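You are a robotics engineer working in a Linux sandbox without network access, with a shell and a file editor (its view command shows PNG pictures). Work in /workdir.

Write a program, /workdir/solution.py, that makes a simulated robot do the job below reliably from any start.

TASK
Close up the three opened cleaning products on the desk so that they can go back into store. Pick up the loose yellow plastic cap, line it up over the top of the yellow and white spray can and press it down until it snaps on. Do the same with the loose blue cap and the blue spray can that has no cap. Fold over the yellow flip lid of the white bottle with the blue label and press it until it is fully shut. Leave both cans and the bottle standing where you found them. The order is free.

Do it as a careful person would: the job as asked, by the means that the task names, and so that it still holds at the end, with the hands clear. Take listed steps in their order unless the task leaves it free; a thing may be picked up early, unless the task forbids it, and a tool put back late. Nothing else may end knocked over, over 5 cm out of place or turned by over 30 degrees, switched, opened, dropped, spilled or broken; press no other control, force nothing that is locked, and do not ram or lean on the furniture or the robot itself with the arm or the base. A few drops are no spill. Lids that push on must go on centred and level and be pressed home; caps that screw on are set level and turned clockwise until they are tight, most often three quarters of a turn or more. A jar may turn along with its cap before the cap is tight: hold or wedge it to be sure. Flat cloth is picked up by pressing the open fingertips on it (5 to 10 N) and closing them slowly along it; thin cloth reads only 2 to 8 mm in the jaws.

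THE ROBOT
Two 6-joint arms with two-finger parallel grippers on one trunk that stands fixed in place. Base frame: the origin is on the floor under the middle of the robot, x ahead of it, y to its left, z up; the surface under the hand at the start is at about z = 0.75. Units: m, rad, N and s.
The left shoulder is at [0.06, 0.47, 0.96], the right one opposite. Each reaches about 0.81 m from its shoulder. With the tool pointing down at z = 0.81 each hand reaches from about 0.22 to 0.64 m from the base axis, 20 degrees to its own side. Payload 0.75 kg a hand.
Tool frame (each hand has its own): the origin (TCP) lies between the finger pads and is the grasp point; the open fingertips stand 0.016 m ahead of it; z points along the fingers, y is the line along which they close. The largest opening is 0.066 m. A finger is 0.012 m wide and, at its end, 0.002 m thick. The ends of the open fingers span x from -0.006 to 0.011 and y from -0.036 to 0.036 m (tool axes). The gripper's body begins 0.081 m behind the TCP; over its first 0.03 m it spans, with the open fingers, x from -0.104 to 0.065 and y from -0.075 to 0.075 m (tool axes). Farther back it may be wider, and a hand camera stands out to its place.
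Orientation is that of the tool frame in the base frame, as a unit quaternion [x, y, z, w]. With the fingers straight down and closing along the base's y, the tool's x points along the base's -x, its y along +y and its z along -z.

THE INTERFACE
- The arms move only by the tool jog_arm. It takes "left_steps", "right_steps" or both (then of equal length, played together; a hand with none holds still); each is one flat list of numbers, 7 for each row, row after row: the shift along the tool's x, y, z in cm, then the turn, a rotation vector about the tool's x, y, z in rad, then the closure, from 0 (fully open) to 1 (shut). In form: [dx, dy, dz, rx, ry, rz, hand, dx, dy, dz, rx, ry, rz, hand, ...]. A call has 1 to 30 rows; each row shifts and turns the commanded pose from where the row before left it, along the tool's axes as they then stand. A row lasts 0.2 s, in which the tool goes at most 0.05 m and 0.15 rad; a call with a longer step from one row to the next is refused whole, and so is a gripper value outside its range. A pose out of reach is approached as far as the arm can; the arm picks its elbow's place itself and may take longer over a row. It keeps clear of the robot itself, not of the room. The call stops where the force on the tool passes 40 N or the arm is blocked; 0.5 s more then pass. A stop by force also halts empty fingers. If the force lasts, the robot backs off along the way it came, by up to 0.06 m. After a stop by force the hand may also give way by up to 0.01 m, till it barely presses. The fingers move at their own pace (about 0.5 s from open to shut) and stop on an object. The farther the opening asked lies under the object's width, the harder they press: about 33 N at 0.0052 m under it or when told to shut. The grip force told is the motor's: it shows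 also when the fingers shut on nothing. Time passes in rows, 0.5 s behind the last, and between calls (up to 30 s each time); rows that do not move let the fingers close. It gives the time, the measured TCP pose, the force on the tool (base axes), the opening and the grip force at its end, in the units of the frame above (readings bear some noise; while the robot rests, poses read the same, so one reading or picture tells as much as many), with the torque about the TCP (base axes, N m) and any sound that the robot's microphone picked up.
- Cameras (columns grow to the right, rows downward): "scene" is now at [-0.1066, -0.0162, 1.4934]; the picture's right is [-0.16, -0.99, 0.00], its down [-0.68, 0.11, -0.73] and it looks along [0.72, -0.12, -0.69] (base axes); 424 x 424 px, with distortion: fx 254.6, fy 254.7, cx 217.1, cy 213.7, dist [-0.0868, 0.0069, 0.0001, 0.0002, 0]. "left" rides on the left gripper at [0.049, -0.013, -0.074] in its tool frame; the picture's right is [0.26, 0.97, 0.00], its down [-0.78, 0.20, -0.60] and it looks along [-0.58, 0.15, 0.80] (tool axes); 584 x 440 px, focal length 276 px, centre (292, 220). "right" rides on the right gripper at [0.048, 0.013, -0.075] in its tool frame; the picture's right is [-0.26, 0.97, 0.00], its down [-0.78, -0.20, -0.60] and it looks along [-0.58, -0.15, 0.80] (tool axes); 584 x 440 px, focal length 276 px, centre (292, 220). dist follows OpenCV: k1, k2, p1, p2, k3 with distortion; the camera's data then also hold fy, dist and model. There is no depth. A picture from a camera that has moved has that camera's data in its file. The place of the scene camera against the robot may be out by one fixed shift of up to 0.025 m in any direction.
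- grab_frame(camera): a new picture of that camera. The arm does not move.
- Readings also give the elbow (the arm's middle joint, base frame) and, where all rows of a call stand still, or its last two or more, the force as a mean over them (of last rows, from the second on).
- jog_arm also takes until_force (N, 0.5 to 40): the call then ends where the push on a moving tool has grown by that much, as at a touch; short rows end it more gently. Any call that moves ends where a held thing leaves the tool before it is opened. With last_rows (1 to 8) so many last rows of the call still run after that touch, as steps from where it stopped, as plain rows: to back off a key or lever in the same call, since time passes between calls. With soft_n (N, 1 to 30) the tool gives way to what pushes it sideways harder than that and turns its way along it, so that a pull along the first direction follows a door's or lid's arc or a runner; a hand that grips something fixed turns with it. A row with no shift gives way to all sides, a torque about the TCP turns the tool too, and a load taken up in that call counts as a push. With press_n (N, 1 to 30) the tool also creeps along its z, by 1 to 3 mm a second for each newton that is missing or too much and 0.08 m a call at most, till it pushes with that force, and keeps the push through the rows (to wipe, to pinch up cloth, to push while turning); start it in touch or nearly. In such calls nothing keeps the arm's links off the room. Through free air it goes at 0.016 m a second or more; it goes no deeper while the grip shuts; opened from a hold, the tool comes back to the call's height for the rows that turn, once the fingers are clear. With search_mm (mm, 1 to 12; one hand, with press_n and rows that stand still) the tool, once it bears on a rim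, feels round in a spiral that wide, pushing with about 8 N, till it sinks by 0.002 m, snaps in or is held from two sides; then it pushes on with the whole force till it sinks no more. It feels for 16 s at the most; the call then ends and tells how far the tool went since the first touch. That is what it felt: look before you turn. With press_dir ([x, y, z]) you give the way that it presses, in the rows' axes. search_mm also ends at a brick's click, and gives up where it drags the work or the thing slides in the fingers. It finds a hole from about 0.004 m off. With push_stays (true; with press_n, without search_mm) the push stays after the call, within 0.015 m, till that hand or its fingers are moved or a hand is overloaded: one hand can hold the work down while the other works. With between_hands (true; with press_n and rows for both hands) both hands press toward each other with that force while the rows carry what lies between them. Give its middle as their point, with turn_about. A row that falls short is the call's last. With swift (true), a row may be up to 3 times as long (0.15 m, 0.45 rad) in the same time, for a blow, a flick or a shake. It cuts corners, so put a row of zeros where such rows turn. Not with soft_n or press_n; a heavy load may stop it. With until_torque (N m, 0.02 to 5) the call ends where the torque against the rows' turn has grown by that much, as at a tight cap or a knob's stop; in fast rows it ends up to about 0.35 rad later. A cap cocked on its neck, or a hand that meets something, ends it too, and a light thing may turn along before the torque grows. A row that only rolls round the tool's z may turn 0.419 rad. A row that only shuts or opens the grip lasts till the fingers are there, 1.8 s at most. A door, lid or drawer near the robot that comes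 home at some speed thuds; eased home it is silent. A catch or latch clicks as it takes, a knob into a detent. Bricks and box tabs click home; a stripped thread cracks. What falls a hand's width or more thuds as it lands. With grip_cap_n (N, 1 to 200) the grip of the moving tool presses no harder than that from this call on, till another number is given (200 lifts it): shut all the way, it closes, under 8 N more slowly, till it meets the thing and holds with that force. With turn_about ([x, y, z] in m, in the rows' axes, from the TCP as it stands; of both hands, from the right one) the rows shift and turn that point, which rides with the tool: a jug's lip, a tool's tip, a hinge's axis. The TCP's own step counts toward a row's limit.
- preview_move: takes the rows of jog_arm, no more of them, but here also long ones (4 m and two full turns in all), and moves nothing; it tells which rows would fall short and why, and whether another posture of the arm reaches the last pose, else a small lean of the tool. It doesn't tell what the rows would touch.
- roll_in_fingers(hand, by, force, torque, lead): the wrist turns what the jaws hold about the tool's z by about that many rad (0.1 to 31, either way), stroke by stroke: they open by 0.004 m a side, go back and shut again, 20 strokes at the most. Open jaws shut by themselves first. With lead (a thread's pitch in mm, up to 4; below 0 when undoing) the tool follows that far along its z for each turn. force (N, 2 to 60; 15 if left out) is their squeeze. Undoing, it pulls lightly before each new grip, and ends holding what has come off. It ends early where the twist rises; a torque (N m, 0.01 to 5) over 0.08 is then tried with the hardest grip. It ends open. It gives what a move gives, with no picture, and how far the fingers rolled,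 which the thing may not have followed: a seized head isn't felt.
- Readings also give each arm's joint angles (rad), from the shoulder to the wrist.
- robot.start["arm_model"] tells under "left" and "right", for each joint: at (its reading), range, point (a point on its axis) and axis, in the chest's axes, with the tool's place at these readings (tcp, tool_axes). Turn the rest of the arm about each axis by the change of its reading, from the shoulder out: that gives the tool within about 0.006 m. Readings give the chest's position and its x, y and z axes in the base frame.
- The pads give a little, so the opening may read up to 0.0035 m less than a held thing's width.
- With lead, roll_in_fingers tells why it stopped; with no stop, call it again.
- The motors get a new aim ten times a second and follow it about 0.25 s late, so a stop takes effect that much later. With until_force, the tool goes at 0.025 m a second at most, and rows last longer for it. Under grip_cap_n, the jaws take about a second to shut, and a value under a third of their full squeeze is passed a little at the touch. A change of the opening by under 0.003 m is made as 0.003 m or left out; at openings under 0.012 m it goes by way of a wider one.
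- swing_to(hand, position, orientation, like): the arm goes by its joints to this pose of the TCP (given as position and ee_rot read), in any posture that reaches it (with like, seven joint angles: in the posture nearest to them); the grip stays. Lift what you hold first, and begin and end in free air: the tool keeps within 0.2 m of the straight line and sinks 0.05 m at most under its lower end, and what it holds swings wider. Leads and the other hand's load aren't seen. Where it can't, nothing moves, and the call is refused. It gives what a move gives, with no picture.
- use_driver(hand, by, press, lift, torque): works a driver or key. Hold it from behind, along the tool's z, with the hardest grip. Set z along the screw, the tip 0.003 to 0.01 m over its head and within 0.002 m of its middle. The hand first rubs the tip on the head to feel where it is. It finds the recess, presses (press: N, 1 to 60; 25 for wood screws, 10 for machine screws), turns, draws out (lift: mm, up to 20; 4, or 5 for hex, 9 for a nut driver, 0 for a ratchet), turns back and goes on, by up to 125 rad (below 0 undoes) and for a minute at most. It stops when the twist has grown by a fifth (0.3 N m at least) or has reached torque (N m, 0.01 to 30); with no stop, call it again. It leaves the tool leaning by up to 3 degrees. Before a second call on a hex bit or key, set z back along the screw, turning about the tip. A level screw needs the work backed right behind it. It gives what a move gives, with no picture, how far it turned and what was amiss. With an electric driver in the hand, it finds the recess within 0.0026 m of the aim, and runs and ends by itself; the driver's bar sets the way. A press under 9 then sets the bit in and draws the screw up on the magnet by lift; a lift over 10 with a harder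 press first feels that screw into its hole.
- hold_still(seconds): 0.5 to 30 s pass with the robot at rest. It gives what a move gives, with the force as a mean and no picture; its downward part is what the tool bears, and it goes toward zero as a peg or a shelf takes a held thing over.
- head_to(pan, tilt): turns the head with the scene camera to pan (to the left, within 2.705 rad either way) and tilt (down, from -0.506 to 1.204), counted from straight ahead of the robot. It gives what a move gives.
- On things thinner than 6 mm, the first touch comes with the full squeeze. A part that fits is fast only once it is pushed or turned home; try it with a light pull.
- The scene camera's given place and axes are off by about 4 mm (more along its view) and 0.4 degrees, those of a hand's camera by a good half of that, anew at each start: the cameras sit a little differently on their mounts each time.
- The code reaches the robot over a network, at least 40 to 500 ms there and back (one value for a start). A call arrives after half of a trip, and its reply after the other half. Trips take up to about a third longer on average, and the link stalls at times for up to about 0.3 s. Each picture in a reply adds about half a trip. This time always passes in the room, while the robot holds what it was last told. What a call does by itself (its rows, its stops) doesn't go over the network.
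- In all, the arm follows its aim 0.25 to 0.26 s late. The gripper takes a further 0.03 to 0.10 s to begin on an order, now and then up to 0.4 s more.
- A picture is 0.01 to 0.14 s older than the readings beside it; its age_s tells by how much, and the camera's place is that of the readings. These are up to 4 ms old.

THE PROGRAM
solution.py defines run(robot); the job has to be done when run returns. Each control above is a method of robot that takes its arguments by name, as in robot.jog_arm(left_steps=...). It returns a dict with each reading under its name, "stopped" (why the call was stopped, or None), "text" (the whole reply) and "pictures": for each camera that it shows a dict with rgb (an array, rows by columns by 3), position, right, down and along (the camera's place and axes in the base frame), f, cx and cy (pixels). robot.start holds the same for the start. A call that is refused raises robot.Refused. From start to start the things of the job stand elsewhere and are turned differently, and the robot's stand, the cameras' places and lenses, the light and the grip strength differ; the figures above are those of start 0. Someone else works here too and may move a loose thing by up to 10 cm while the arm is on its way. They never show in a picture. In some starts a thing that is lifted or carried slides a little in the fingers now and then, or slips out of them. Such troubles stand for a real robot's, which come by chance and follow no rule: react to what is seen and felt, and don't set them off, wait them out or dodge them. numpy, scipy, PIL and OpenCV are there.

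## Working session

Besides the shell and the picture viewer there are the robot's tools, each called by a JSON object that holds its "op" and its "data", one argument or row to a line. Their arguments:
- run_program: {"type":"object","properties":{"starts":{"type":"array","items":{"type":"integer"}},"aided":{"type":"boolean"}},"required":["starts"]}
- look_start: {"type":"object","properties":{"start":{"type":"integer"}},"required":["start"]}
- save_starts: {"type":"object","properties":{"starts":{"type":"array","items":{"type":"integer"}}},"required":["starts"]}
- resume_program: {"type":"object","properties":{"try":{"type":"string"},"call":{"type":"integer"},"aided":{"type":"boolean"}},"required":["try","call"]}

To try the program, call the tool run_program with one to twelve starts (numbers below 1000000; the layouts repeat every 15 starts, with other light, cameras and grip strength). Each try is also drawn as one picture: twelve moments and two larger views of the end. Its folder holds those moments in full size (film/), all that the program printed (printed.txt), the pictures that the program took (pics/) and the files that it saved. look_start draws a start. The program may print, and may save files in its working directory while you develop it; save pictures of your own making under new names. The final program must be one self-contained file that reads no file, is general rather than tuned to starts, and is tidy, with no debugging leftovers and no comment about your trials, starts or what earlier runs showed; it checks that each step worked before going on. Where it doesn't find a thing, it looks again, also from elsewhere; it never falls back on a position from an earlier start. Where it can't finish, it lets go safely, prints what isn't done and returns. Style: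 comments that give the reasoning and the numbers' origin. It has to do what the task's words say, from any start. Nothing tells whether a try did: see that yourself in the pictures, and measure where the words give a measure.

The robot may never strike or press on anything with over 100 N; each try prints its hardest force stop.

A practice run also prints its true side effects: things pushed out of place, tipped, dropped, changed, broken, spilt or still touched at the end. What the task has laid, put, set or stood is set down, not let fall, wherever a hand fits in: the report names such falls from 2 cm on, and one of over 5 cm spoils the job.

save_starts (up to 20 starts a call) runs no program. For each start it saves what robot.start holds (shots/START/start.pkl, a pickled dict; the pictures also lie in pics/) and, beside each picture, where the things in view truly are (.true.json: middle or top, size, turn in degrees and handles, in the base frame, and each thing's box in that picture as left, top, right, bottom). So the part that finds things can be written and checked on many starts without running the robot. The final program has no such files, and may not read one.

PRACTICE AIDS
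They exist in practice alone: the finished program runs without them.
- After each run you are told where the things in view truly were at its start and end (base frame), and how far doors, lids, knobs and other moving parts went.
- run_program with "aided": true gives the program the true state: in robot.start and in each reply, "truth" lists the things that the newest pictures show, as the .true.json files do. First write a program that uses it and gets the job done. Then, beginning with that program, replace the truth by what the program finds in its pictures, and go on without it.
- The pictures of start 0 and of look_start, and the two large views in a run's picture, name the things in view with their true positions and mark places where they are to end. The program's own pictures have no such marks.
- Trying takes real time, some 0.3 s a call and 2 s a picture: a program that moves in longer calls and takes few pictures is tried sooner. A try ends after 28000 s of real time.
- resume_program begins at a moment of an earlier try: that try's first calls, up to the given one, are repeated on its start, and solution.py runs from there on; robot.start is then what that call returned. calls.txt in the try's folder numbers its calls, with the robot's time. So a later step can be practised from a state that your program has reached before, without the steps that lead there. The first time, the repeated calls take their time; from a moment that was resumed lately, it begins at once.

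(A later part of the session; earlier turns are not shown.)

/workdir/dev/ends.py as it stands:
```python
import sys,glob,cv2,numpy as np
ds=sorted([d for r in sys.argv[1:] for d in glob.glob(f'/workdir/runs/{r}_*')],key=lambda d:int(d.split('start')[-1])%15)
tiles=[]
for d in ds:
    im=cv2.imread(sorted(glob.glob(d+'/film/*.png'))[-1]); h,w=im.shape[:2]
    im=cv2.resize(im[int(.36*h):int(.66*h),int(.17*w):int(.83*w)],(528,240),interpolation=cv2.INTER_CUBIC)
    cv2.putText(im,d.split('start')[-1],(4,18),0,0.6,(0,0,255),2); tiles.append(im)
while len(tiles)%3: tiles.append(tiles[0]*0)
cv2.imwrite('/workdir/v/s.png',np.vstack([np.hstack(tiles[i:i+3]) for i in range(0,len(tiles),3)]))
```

{"op": "run_program", "data": {
  "starts": [250149,261055,4541,11502,412858,424709,600000,333331,87007,970013,123454,654320]
}}

```text
start 250149: the program ran to its end; ended at 214 s after 115 calls; force stops 0; side effects: none; picture: runs/027_start250149/film.png
truly, at the start (base frame, m): furniture polish can middle [0.454, 0.091, 0.847], turned 142.0 degrees; air freshener can middle [0.33, -0.17, 0.847], turned -170.0 degrees; cream cleaner flip lid middle [0.371, 0.13, 0.974], turned to 110.0 degrees (shut 0.0, open 150.0); cream cleaner middle [0.34, 0.13, 0.853], turned -90.0 degrees; lid middle [0.22, -0.23, 0.776], turned -90.0 degrees; lid middle [0.22, -0.01, 0.776], turned -90.0 degrees
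truly, at the end (base frame, m): furniture polish can middle [0.454, 0.091, 0.847], turned 142.0 degrees; air freshener can middle [0.332, -0.171, 0.847], turned -170.0 degrees; cream cleaner flip lid middle [0.34, 0.13, 0.96], turned to -0.0 degrees (shut 0.0, open 150.0); lid middle [0.332, -0.171, 0.94], turned 136.0 degrees; squeegee middle [0.24, 0.67, 0.762], turned -90.0 degrees; paper ball middle [0.43, 0.611, 0.766], turned -90.0 degrees; spray head middle [0.666, -0.39, 0.884], turned -71.0 degrees; spray trigger middle [0.676, -0.419, 0.96], turned to -0.0 degrees (shut 0.0, open 19.0)
truly, parts that move: cream cleaner flip lid turns from 0 (shut) to 150 (open) degrees: 110 at the start, -0 to 110 on the way, -0 at the end; spray nozzle turns from 0 (shut) to 90 (open) degrees: 0 at the start, 0 to 0 on the way, 0 at the end; spray trigger turns from 0 (shut) to 19 (open) degrees: -0 at the start, -0 to -0 on the way, -0 at the end

start 261055: the program ran to its end; ended at 216 s after 123 calls; force stops 0; side effects: none; picture: runs/027_start261055/film.png
truly, at the start (base frame, m): furniture polish can middle [0.343, 0.029, 0.847], turned -95.0 degrees; air freshener can middle [0.409, -0.302, 0.847], turned 13.0 degrees; cream cleaner flip lid middle [0.421, 0.18, 0.974], turned to 110.0 degrees (shut 0.0, open 150.0); cream cleaner middle [0.39, 0.18, 0.853], turned -90.0 degrees; lid middle [0.27, -0.18, 0.776], turned -90.0 degrees; lid middle [0.27, 0.04, 0.776], turned -90.0 degrees
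truly, at the end (base frame, m): furniture polish can middle [0.343, 0.029, 0.847], turned -95.0 degrees; air freshener can middle [0.409, -0.302, 0.847], turned 13.0 degrees; cream cleaner flip lid middle [0.39, 0.18, 0.96], turned to -0.0 degrees (shut 0.0, open 150.0); lid middle [0.409, -0.302, 0.94], turned 136.0 degrees; squeegee middle [0.29, 0.72, 0.762], turned -90.0 degrees; paper ball middle [0.48, 0.661, 0.766], turned -90.0 degrees
truly, parts that move: cream cleaner flip lid turns from 0 (shut) to 150 (open) degrees: 110 at the start, -0 to 110 on the way, -0 at the end; spray trigger turns from 0 (shut) to 19 (open) degrees: -0 at the start, -0 to -0 on the way, -0 at the end; spray nozzle turns from 0 (shut) to 90 (open) degrees: 0 at the start, 0 to 0 on the way, 0 at the end

start 4541: the program ran to its end; ended at 220 s after 127 calls; force stops 0; side effects: none; picture: runs/027_start4541/film.png
truly, at the start (base frame, m): furniture polish can middle [0.532, -0.099, 0.847], turned -49.0 degrees; air freshener can middle [0.49, -0.219, 0.847], turned -32.0 degrees; cream cleaner flip lid middle [0.42, 0.08, 0.974], turned to 110.0 degrees (shut 0.0, open 150.0); cream cleaner middle [0.39, 0.08, 0.853], turned -90.0 degrees; lid middle [0.27, -0.28, 0.776], turned -90.0 degrees; lid middle [0.27, -0.06, 0.776], turned -90.0 degrees
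truly, at the end (base frame, m): furniture polish can middle [0.534, -0.098, 0.847], turned -49.0 degrees; air freshener can middle [0.492, -0.219, 0.847], turned -32.0 degrees; cream cleaner flip lid middle [0.39, 0.08, 0.96], turned to -0.0 degrees (shut 0.0, open 150.0); squeegee middle [0.29, 0.62, 0.762], turned -90.0 degrees; lid middle [0.492, -0.219, 0.94], turned 134.0 degrees; paper ball middle [0.48, 0.561, 0.766], turned -90.0 degrees
truly, parts that move: cream cleaner flip lid turns from 0 (shut) to 150 (open) degrees: 110 at the start, -0 to 110 on the way, -0 at the end; spray trigger turns from 0 (shut) to 19 (open) degrees: -0 at the start, -0 to -0 on the way, -0 at the end; spray nozzle turns from 0 (shut) to 90 (open) degrees: 0 at the start, 0 to 0 on the way, 0 at the end

start 11502: the program ran to its end; ended at 201 s after 111 calls; force stops 0; side effects: none; picture: runs/027_start11502/film.png
truly, at the start (base frame, m): furniture polish can middle [0.247, -0.13, 0.847], turned -29.0 degrees; air freshener can middle [0.351, -0.433, 0.847], turned 49.0 degrees; cream cleaner flip lid middle [0.371, 0.13, 0.974], turned to 110.0 degrees (shut 0.0, open 150.0); lid middle [0.22, -0.23, 0.776], turned -90.0 degrees; paper ball middle [0.43, 0.611, 0.766], turned -90.0 degrees; squeegee middle [0.24, 0.67, 0.762], turned -90.0 degrees
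truly, at the end (base frame, m): furniture polish can middle [0.247, -0.129, 0.847], turned -29.0 degrees; air freshener can middle [0.352, -0.432, 0.847], turned 49.0 degrees; cream cleaner flip lid middle [0.34, 0.13, 0.96], turned to -0.0 degrees (shut 0.0, open 150.0); lid middle [0.352, -0.432, 0.94], turned 169.0 degrees; squeegee middle [0.24, 0.67, 0.762], turned -90.0 degrees; paper ball middle [0.43, 0.611, 0.766], turned -90.0 degrees; spray head middle [0.665, -0.596, 0.884], turned -71.0 degrees; lid middle [0.247, -0.129, 0.94], turned 140.0 degrees; spray trigger middle [0.676, -0.625, 0.96], turned to -0.0 degrees (shut 0.0, open 19.0); spray nozzle middle [0.683, -0.647, 0.995], turned to 0.0 degrees (shut 0.0, open 90.0)
truly, parts that move: cream cleaner flip lid turns from 0 (shut) to 150 (open) degrees: 110 at the start, -0 to 110 on the way, -0 at the end; spray nozzle turns from 0 (shut) to 90 (open) degrees: 0 at the start, 0 to 0 on the way, 0 at the end; spray trigger turns from 0 (shut) to 19 (open) degrees: -0 at the start, -0 to -0 on the way, -0 at the end

start 412858: the program ran to its end; ended at 219 s after 137 calls; force stops 0; side effects: none; picture: runs/027_start412858/film.png
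truly, at the start (base frame, m): furniture polish can middle [0.512, -0.05, 0.847], turned -48.0 degrees; air freshener can middle [0.443, -0.307, 0.847], turned 6.0 degrees; cream cleaner flip lid middle [0.471, 0.08, 0.974], turned to 110.0 degrees (shut 0.0, open 150.0); cream cleaner middle [0.44, 0.08, 0.853], turned -90.0 degrees; lid middle [0.32, -0.28, 0.776], turned -90.0 degrees; lid middle [0.32, -0.06, 0.776], turned -90.0 degrees
truly, at the end (base frame, m): furniture polish can middle [0.512, -0.049, 0.847], turned -47.0 degrees; air freshener can middle [0.443, -0.307, 0.847], turned 5.0 degrees; cream cleaner flip lid middle [0.44, 0.08, 0.96], turned to -0.0 degrees (shut 0.0, open 150.0); lid middle [0.443, -0.307, 0.94], turned -6.0 degrees; squeegee middle [0.34, 0.62, 0.762], turned -90.0 degrees
truly, parts that move: cream cleaner flip lid turns from 0 (shut) to 150 (open) degrees: 110 at the start, -0 to 110 on the way, -0 at the end; spray trigger turns from 0 (shut) to 19 (open) degrees: -0 at the start, -0 to -0 on the way, -0 at the end; spray nozzle turns from 0 (shut) to 90 (open) degrees: 0 at the start, 0 to 0 on the way, 0 at the end

start 424709: the program ran to its end; ended at 201 s after 115 calls; force stops 0; side effects: none; picture: runs/027_start424709/film.png
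truly, at the start (base frame, m): furniture polish can middle [0.37, -0.177, 0.847], turned -32.0 degrees; air freshener can middle [0.303, -0.332, 0.847], turned -161.0 degrees; cream cleaner flip lid middle [0.371, 0.13, 0.974], turned to 110.0 degrees (shut 0.0, open 150.0); cream cleaner middle [0.34, 0.13, 0.853], turned -90.0 degrees; lid middle [0.22, -0.01, 0.776], turned -90.0 degrees; lid middle [0.22, -0.23, 0.776], turned -90.0 degrees; spray head middle [0.665, -0.595, 0.884], turned -71.0 degrees
truly, at the end (base frame, m): furniture polish can middle [0.37, -0.177, 0.847], turned -33.0 degrees; air freshener can middle [0.303, -0.332, 0.847], turned -161.0 degrees; cream cleaner flip lid middle [0.34, 0.13, 0.96], turned to -0.0 degrees (shut 0.0, open 150.0); lid middle [0.303, -0.332, 0.94], turned 119.0 degrees; lid middle [0.37, -0.177, 0.94], turned 134.0 degrees; squeegee middle [0.24, 0.67, 0.762], turned -90.0 degrees; paper ball middle [0.43, 0.611, 0.766], turned -90.0 degrees; spray head middle [0.665, -0.595, 0.884], turned -71.0 degrees; spray trigger middle [0.676, -0.624, 0.96], turned to -0.0 degrees (shut 0.0, open 19.0); spray nozzle middle [0.683, -0.646, 0.995], turned to 0.0 degrees (shut 0.0, open 90.0); paper cup middle [0.5, 0.73, 0.806], turned -90.0 degrees
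truly, parts that move: cream cleaner flip lid turns from 0 (shut) to 150 (open) degrees: 110 at the start, -0 to 110 on the way, -0 at the end; spray trigger turns from 0 (shut) to 19 (open) degrees: -0 at the start, -0 to -0 on the way, -0 at the end; spray nozzle turns from 0 (shut) to 90 (open) degrees: 0 at the start, 0 to 0 on the way, 0 at the end

start 600000: the program ran to its end; ended at 184 s after 114 calls; force stops 0; side effects: none; picture: runs/027_start600000/film.png
truly, at the start (base frame, m): furniture polish can middle [0.49, -0.238, 0.847], turned 135.0 degrees; air freshener can middle [0.395, -0.373, 0.847], turned 170.0 degrees; cream cleaner flip lid middle [0.421, 0.08, 0.974], turned to 110.0 degrees (shut 0.0, open 150.0); lid middle [0.27, -0.28, 0.776], turned -90.0 degrees; squeegee middle [0.29, 0.62, 0.762], turned -90.0 degrees; paper ball middle [0.48, 0.561, 0.766], turned -90.0 degrees
truly, at the end (base frame, m): furniture polish can middle [0.491, -0.238, 0.847], turned 135.0 degrees; air freshener can middle [0.396, -0.373, 0.847], turned 170.0 degrees; cream cleaner flip lid middle [0.39, 0.08, 0.96], turned to -0.0 degrees (shut 0.0, open 150.0); lid middle [0.396, -0.373, 0.94], turned 138.0 degrees; squeegee middle [0.29, 0.62, 0.762], turned -90.0 degrees; lid middle [0.491, -0.238, 0.94], turned 148.0 degrees; paper ball middle [0.48, 0.561, 0.766], turned -90.0 degrees
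truly, parts that move: cream cleaner flip lid turns from 0 (shut) to 150 (open) degrees: 110 at the start, -0 to 110 on the way, -0 at the end; spray trigger turns from 0 (shut) to 19 (open) degrees: -0 at the start, -0 to -0 on the way, -0 at the end; spray nozzle turns from 0 (shut) to 90 (open) degrees: 0 at the start, 0 to 0 on the way, 0 at the end

start 333331: the program ran to its end; ended at 227 s after 129 calls; force stops 0; side effects: none; picture: runs/027_start333331/film.png
truly, at the start (base frame, m): furniture polish can middle [0.487, -0.068, 0.847], turned -141.0 degrees; air freshener can middle [0.341, -0.255, 0.847], turned -99.0 degrees; cream cleaner flip lid middle [0.37, 0.13, 0.974], turned to 110.0 degrees (shut 0.0, open 150.0); cream cleaner middle [0.34, 0.13, 0.853], turned -90.0 degrees; lid middle [0.22, -0.01, 0.776], turned -90.0 degrees; lid middle [0.22, -0.23, 0.776], turned -90.0 degrees
truly, at the end (base frame, m): furniture polish can middle [0.489, -0.068, 0.847], turned -141.0 degrees; air freshener can middle [0.342, -0.255, 0.847], turned -99.0 degrees; cream cleaner flip lid middle [0.34, 0.13, 0.96], turned to -0.0 degrees (shut 0.0, open 150.0); lid middle [0.342, -0.255, 0.94], turned 120.0 degrees; squeegee middle [0.24, 0.67, 0.762], turned -90.0 degrees; paper ball middle [0.43, 0.611, 0.766], turned -90.0 degrees; paper cup middle [0.5, 0.73, 0.806], turned -90.0 degrees
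truly, parts that move: cream cleaner flip lid turns from 0 (shut) to 150 (open) degrees: 110 at the start, -0 to 110 on the way, -0 at the end; spray trigger turns from 0 (shut) to 19 (open) degrees: -0 at the start, -0 to -0 on the way, -0 at the end

start 87007: the simulator could not run this start; take another

start 970013: the program ran to its end; ended at 215 s after 121 calls; force stops 0; side effects: none; picture: runs/027_start970013/film.png
truly, at the start (base frame, m): furniture polish can middle [0.367, -0.203, 0.847], turned -3.0 degrees; air freshener can middle [0.553, -0.455, 0.847], turned -114.0 degrees; cream cleaner flip lid middle [0.421, 0.08, 0.974], turned to 110.0 degrees (shut 0.0, open 150.0); lid middle [0.27, -0.28, 0.776], turned -90.0 degrees; squeegee middle [0.29, 0.62, 0.762], turned -90.0 degrees; paper ball middle [0.48, 0.561, 0.766], turned -90.0 degrees
truly, at the end (base frame, m): furniture polish can middle [0.367, -0.203, 0.847], turned -3.0 degrees; air freshener can middle [0.554, -0.455, 0.847], turned -114.0 degrees; cream cleaner flip lid middle [0.39, 0.08, 0.96], turned to -0.0 degrees (shut 0.0, open 150.0); lid middle [0.554, -0.455, 0.94], turned 111.0 degrees; lid middle [0.367, -0.203, 0.94], turned 158.0 degrees; squeegee middle [0.29, 0.62, 0.762], turned -90.0 degrees; paper ball middle [0.48, 0.561, 0.766], turned -90.0 degrees
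truly, parts that move: cream cleaner flip lid turns from 0 (shut) to 150 (open) degrees: 110 at the start, -0 to 110 on the way, -0 at the end; spray trigger turns from 0 (shut) to 19 (open) degrees: -0 at the start, -0 to -0 on the way, -0 at the end

start 123454: the program ran to its end; ended at 202 s after 133 calls; force stops 0; side effects: none; picture: runs/027_start123454/film.png
truly, at the start (base frame, m): furniture polish can middle [0.454, 0.141, 0.847], turned -109.0 degrees; air freshener can middle [0.503, -0.067, 0.847], turned -113.0 degrees; cream cleaner flip lid middle [0.421, 0.23, 0.974], turned to 110.0 degrees (shut 0.0, open 150.0); cream cleaner middle [0.39, 0.23, 0.853], turned -90.0 degrees; lid middle [0.27, -0.13, 0.776], turned -90.0 degrees; lid middle [0.27, 0.09, 0.776], turned -90.0 degrees
truly, at the end (base frame, m): furniture polish can middle [0.454, 0.141, 0.847], turned -109.0 degrees; air freshener can middle [0.503, -0.067, 0.847], turned -113.0 degrees; cream cleaner flip lid middle [0.39, 0.23, 0.96], turned to -0.0 degrees (shut 0.0, open 150.0); cream cleaner middle [0.39, 0.23, 0.853], turned -90.0 degrees
truly, parts that move: cream cleaner flip lid turns from 0 (shut) to 150 (open) degrees: 110 at the start, -0 to 110 on the way, -0 at the end; spray trigger turns from 0 (shut) to 19 (open) degrees: -0 at the start, -0 to -0 on the way, -0 at the end; spray nozzle turns from 0 (shut) to 90 (open) degrees: 0 at the start, 0 to 0 on the way, 0 at the end

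start 654320: the program ran to its end; ended at 223 s after 113 calls; force stops 0; side effects: none; picture: runs/027_start654320/film.png
truly, at the start (base frame, m): furniture polish can middle [0.54, -0.283, 0.847], turned 163.0 degrees; air freshener can middle [0.349, -0.355, 0.847], turned 30.0 degrees; cream cleaner flip lid middle [0.471, 0.13, 0.974], turned to 110.0 degrees (shut 0.0, open 150.0); cream cleaner middle [0.44, 0.13, 0.853], turned -90.0 degrees; lid middle [0.32, -0.01, 0.776], turned -90.0 degrees; lid middle [0.32, -0.23, 0.776], turned -90.0 degrees
truly, at the end (base frame, m): furniture polish can middle [0.54, -0.283, 0.847], turned 163.0 degrees; air freshener can middle [0.349, -0.355, 0.847], turned 31.0 degrees; cream cleaner flip lid middle [0.44, 0.13, 0.96], turned to -0.0 degrees (shut 0.0, open 150.0); lid middle [0.349, -0.355, 0.94], turned -29.0 degrees; lid middle [0.54, -0.283, 0.94], turned -172.0 degrees; squeegee middle [0.34, 0.67, 0.762], turned -90.0 degrees
truly, parts that move: cream cleaner flip lid turns from 0 (shut) to 150 (open) degrees: 110 at the start, -0 to 110 on the way, -0 at the end; spray trigger turns from 0 (shut) to 19 (open) degrees: -0 at the start, -0 to -0 on the way, -0 at the end
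```

{"op": "run_program", "data": {
  "starts": [87022,45002,45018,45036]
}}

```text
start 87022: the program ran to its end; ended at 189 s after 112 calls; force stops 0; side effects: none; picture: runs/028_start87022/film.png
truly, at the start (base frame, m): furniture polish can middle [0.39, 0.336, 0.847], turned -167.0 degrees; air freshener can middle [0.45, 0.21, 0.847], turned -15.0 degrees; cream cleaner flip lid middle [0.239, 0.425, 0.974], turned to 110.0 degrees (shut 0.0, open 150.0); cream cleaner middle [0.217, 0.403, 0.853], turned -45.0 degrees
truly, at the end (base frame, m): furniture polish can middle [0.39, 0.335, 0.847], turned -167.0 degrees; air freshener can middle [0.451, 0.21, 0.847], turned -15.0 degrees; cream cleaner flip lid middle [0.217, 0.403, 0.96], turned to -0.0 degrees (shut 0.0, open 150.0); lid middle [0.39, 0.335, 0.94], turned 122.0 degrees; cream cleaner middle [0.217, 0.403, 0.853], turned -45.0 degrees; lid middle [0.451, 0.21, 0.94], turned -61.0 degrees
truly, parts that move: cream cleaner flip lid turns from 0 (shut) to 150 (open) degrees: 110 at the start, -0 to 110 on the way, -0 at the end; spray trigger turns from 0 (shut) to 19 (open) degrees: -0 at the start, -0 to -0 on the way, -0 at the end

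start 45002: the program ran to its end; ended at 221 s after 147 calls; force stops 0; side effects: none; picture: runs/028_start45002/film.png
truly, at the start (base frame, m): furniture polish can middle [0.383, -0.079, 0.847], turned 62.0 degrees; air freshener can middle [0.525, -0.219, 0.847], turned 84.0 degrees; cream cleaner flip lid middle [0.42, 0.13, 0.974], turned to 110.0 degrees (shut 0.0, open 150.0); cream cleaner middle [0.39, 0.13, 0.853], turned -90.0 degrees; lid middle [0.27, -0.01, 0.776], turned -90.0 degrees; lid middle [0.27, -0.23, 0.776], turned -90.0 degrees
truly, at the end (base frame, m): furniture polish can middle [0.381, -0.081, 0.847], turned 62.0 degrees; air freshener can middle [0.526, -0.218, 0.847], turned 84.0 degrees; cream cleaner flip lid middle [0.39, 0.13, 0.96], turned to -0.0 degrees (shut 0.0, open 150.0); squeegee middle [0.29, 0.67, 0.762], turned -90.0 degrees; paper ball middle [0.48, 0.611, 0.766], turned -90.0 degrees; lid middle [0.526, -0.218, 0.94], turned 149.0 degrees
truly, parts that move: cream cleaner flip lid turns from 0 (shut) to 150 (open) degrees: 110 at the start, -0 to 110 on the way, -0 at the end; spray trigger turns from 0 (shut) to 19 (open) degrees: -0 at the start, -0 to -0 on the way, -0 at the end; spray nozzle turns from 0 (shut) to 90 (open) degrees: 0 at the start, 0 to 0 on the way, 0 at the end

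start 45018: the program ran to its end; ended at 215 s after 131 calls; force stops 0; side effects: none; picture: runs/028_start45018/film.png
truly, at the start (base frame, m): furniture polish can middle [0.53, -0.075, 0.847], turned 58.0 degrees; air freshener can middle [0.493, -0.24, 0.847], turned -102.0 degrees; cream cleaner flip lid middle [0.421, 0.13, 0.974], turned to 110.0 degrees (shut 0.0, open 150.0); cream cleaner middle [0.39, 0.13, 0.853], turned -90.0 degrees; lid middle [0.27, -0.01, 0.776], turned -90.0 degrees; lid middle [0.27, -0.23, 0.776], turned -90.0 degrees
truly, at the end (base frame, m): furniture polish can middle [0.53, -0.075, 0.847], turned 58.0 degrees; air freshener can middle [0.493, -0.24, 0.847], turned -102.0 degrees; cream cleaner flip lid middle [0.39, 0.13, 0.96], turned to -0.0 degrees (shut 0.0, open 150.0); lid middle [0.493, -0.24, 0.94], turned 130.0 degrees; squeegee middle [0.29, 0.67, 0.762], turned -90.0 degrees; paper ball middle [0.48, 0.611, 0.766], turned -90.0 degrees
truly, parts that move: cream cleaner flip lid turns from 0 (shut) to 150 (open) degrees: 110 at the start, -0 to 110 on the way, -0 at the end; spray trigger turns from 0 (shut) to 19 (open) degrees: -0 at the start, -0 to -0 on the way, -0 at the end

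start 45036: the program ran to its end; ended at 199 s after 117 calls; force stops 0; side effects: none; picture: runs/028_start45036/film.png
truly, at the start (base frame, m): furniture polish can middle [0.334, -0.173, 0.847], turned -115.0 degrees; air freshener can middle [0.422, -0.365, 0.847], turned -44.0 degrees; cream cleaner flip lid middle [0.421, 0.08, 0.974], turned to 110.0 degrees (shut 0.0, open 150.0); cream cleaner middle [0.39, 0.08, 0.853], turned -90.0 degrees; lid middle [0.27, -0.06, 0.776], turned -90.0 degrees; lid middle [0.27, -0.28, 0.776], turned -90.0 degrees
truly, at the end (base frame, m): furniture polish can middle [0.334, -0.173, 0.847], turned -115.0 degrees; air freshener can middle [0.423, -0.364, 0.847], turned -44.0 degrees; cream cleaner flip lid middle [0.39, 0.08, 0.96], turned to -0.0 degrees (shut 0.0, open 150.0); lid middle [0.423, -0.364, 0.94], turned 161.0 degrees; squeegee middle [0.29, 0.62, 0.762], turned -90.0 degrees; spray head middle [0.647, -0.536, 0.884], turned -71.0 degrees; lid middle [0.334, -0.173, 0.94], turned 146.0 degrees; spray nozzle middle [0.665, -0.587, 0.995], turned to 0.0 degrees (shut 0.0, open 90.0); spray trigger middle [0.658, -0.565, 0.96], turned to -0.0 degrees (shut 0.0, open 19.0); paper ball middle [0.48, 0.561, 0.766], turned -90.0 degrees
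truly, parts that move: cream cleaner flip lid turns from 0 (shut) to 150 (open) degrees: 110 at the start, -0 to 110 on the way, -0 at the end; spray nozzle turns from 0 (shut) to 90 (open) degrees: 0 at the start, 0 to 0 on the way, 0 at the end; spray trigger turns from 0 (shut) to 19 (open) degrees: -0 at the start, -0 to -0 on the way, -0 at the end
```

```bash
cd /workdir; python dev/ends.py 027 028 2>&1 | tail -1; ls -d runs/027_* runs/028_* | wc -l; cat runs/027_*/printed.txt runs/028_*/printed.txt | wc -c; cmp solution.py runs/028_start45036/solution.py && cmp solution.py runs/027_start4541/solution.py && echo same file; ls runs/027_start87007 2>&1
```

```text
15
0
same file
ls: cannot access 'runs/027_start87007': No such file or directory
```

View /workdir/v/s.png

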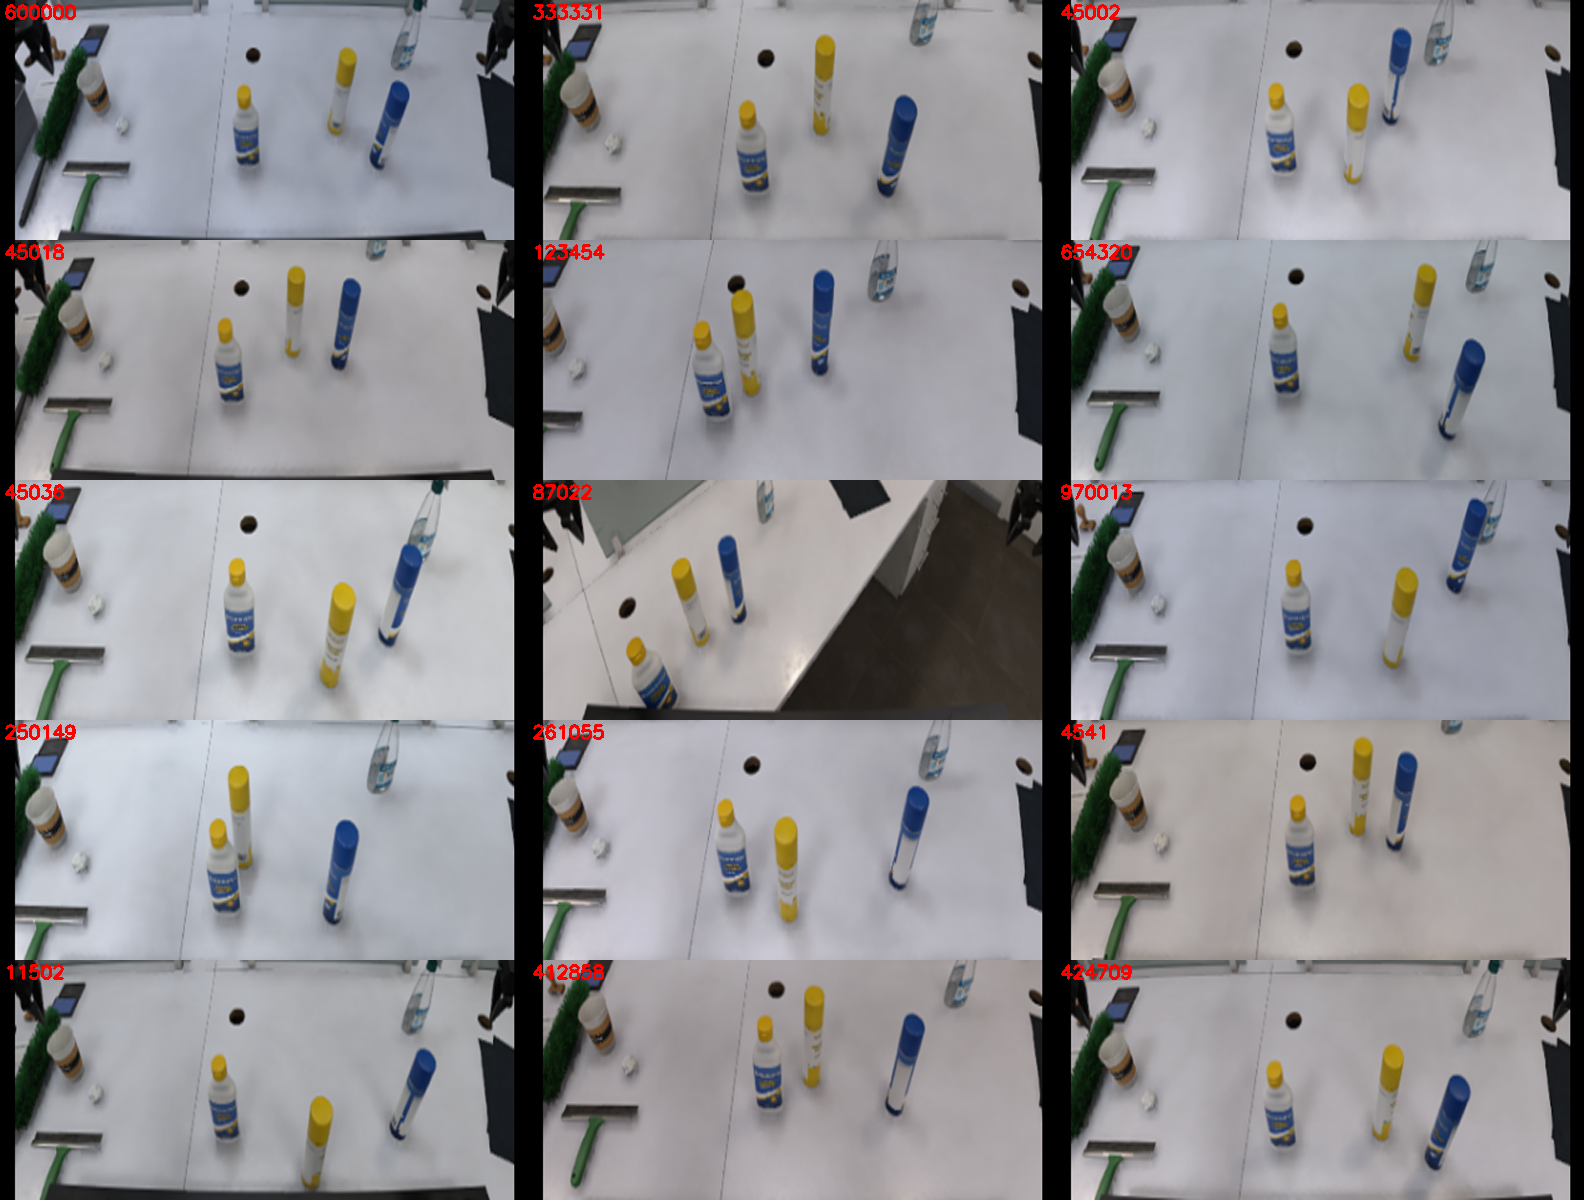

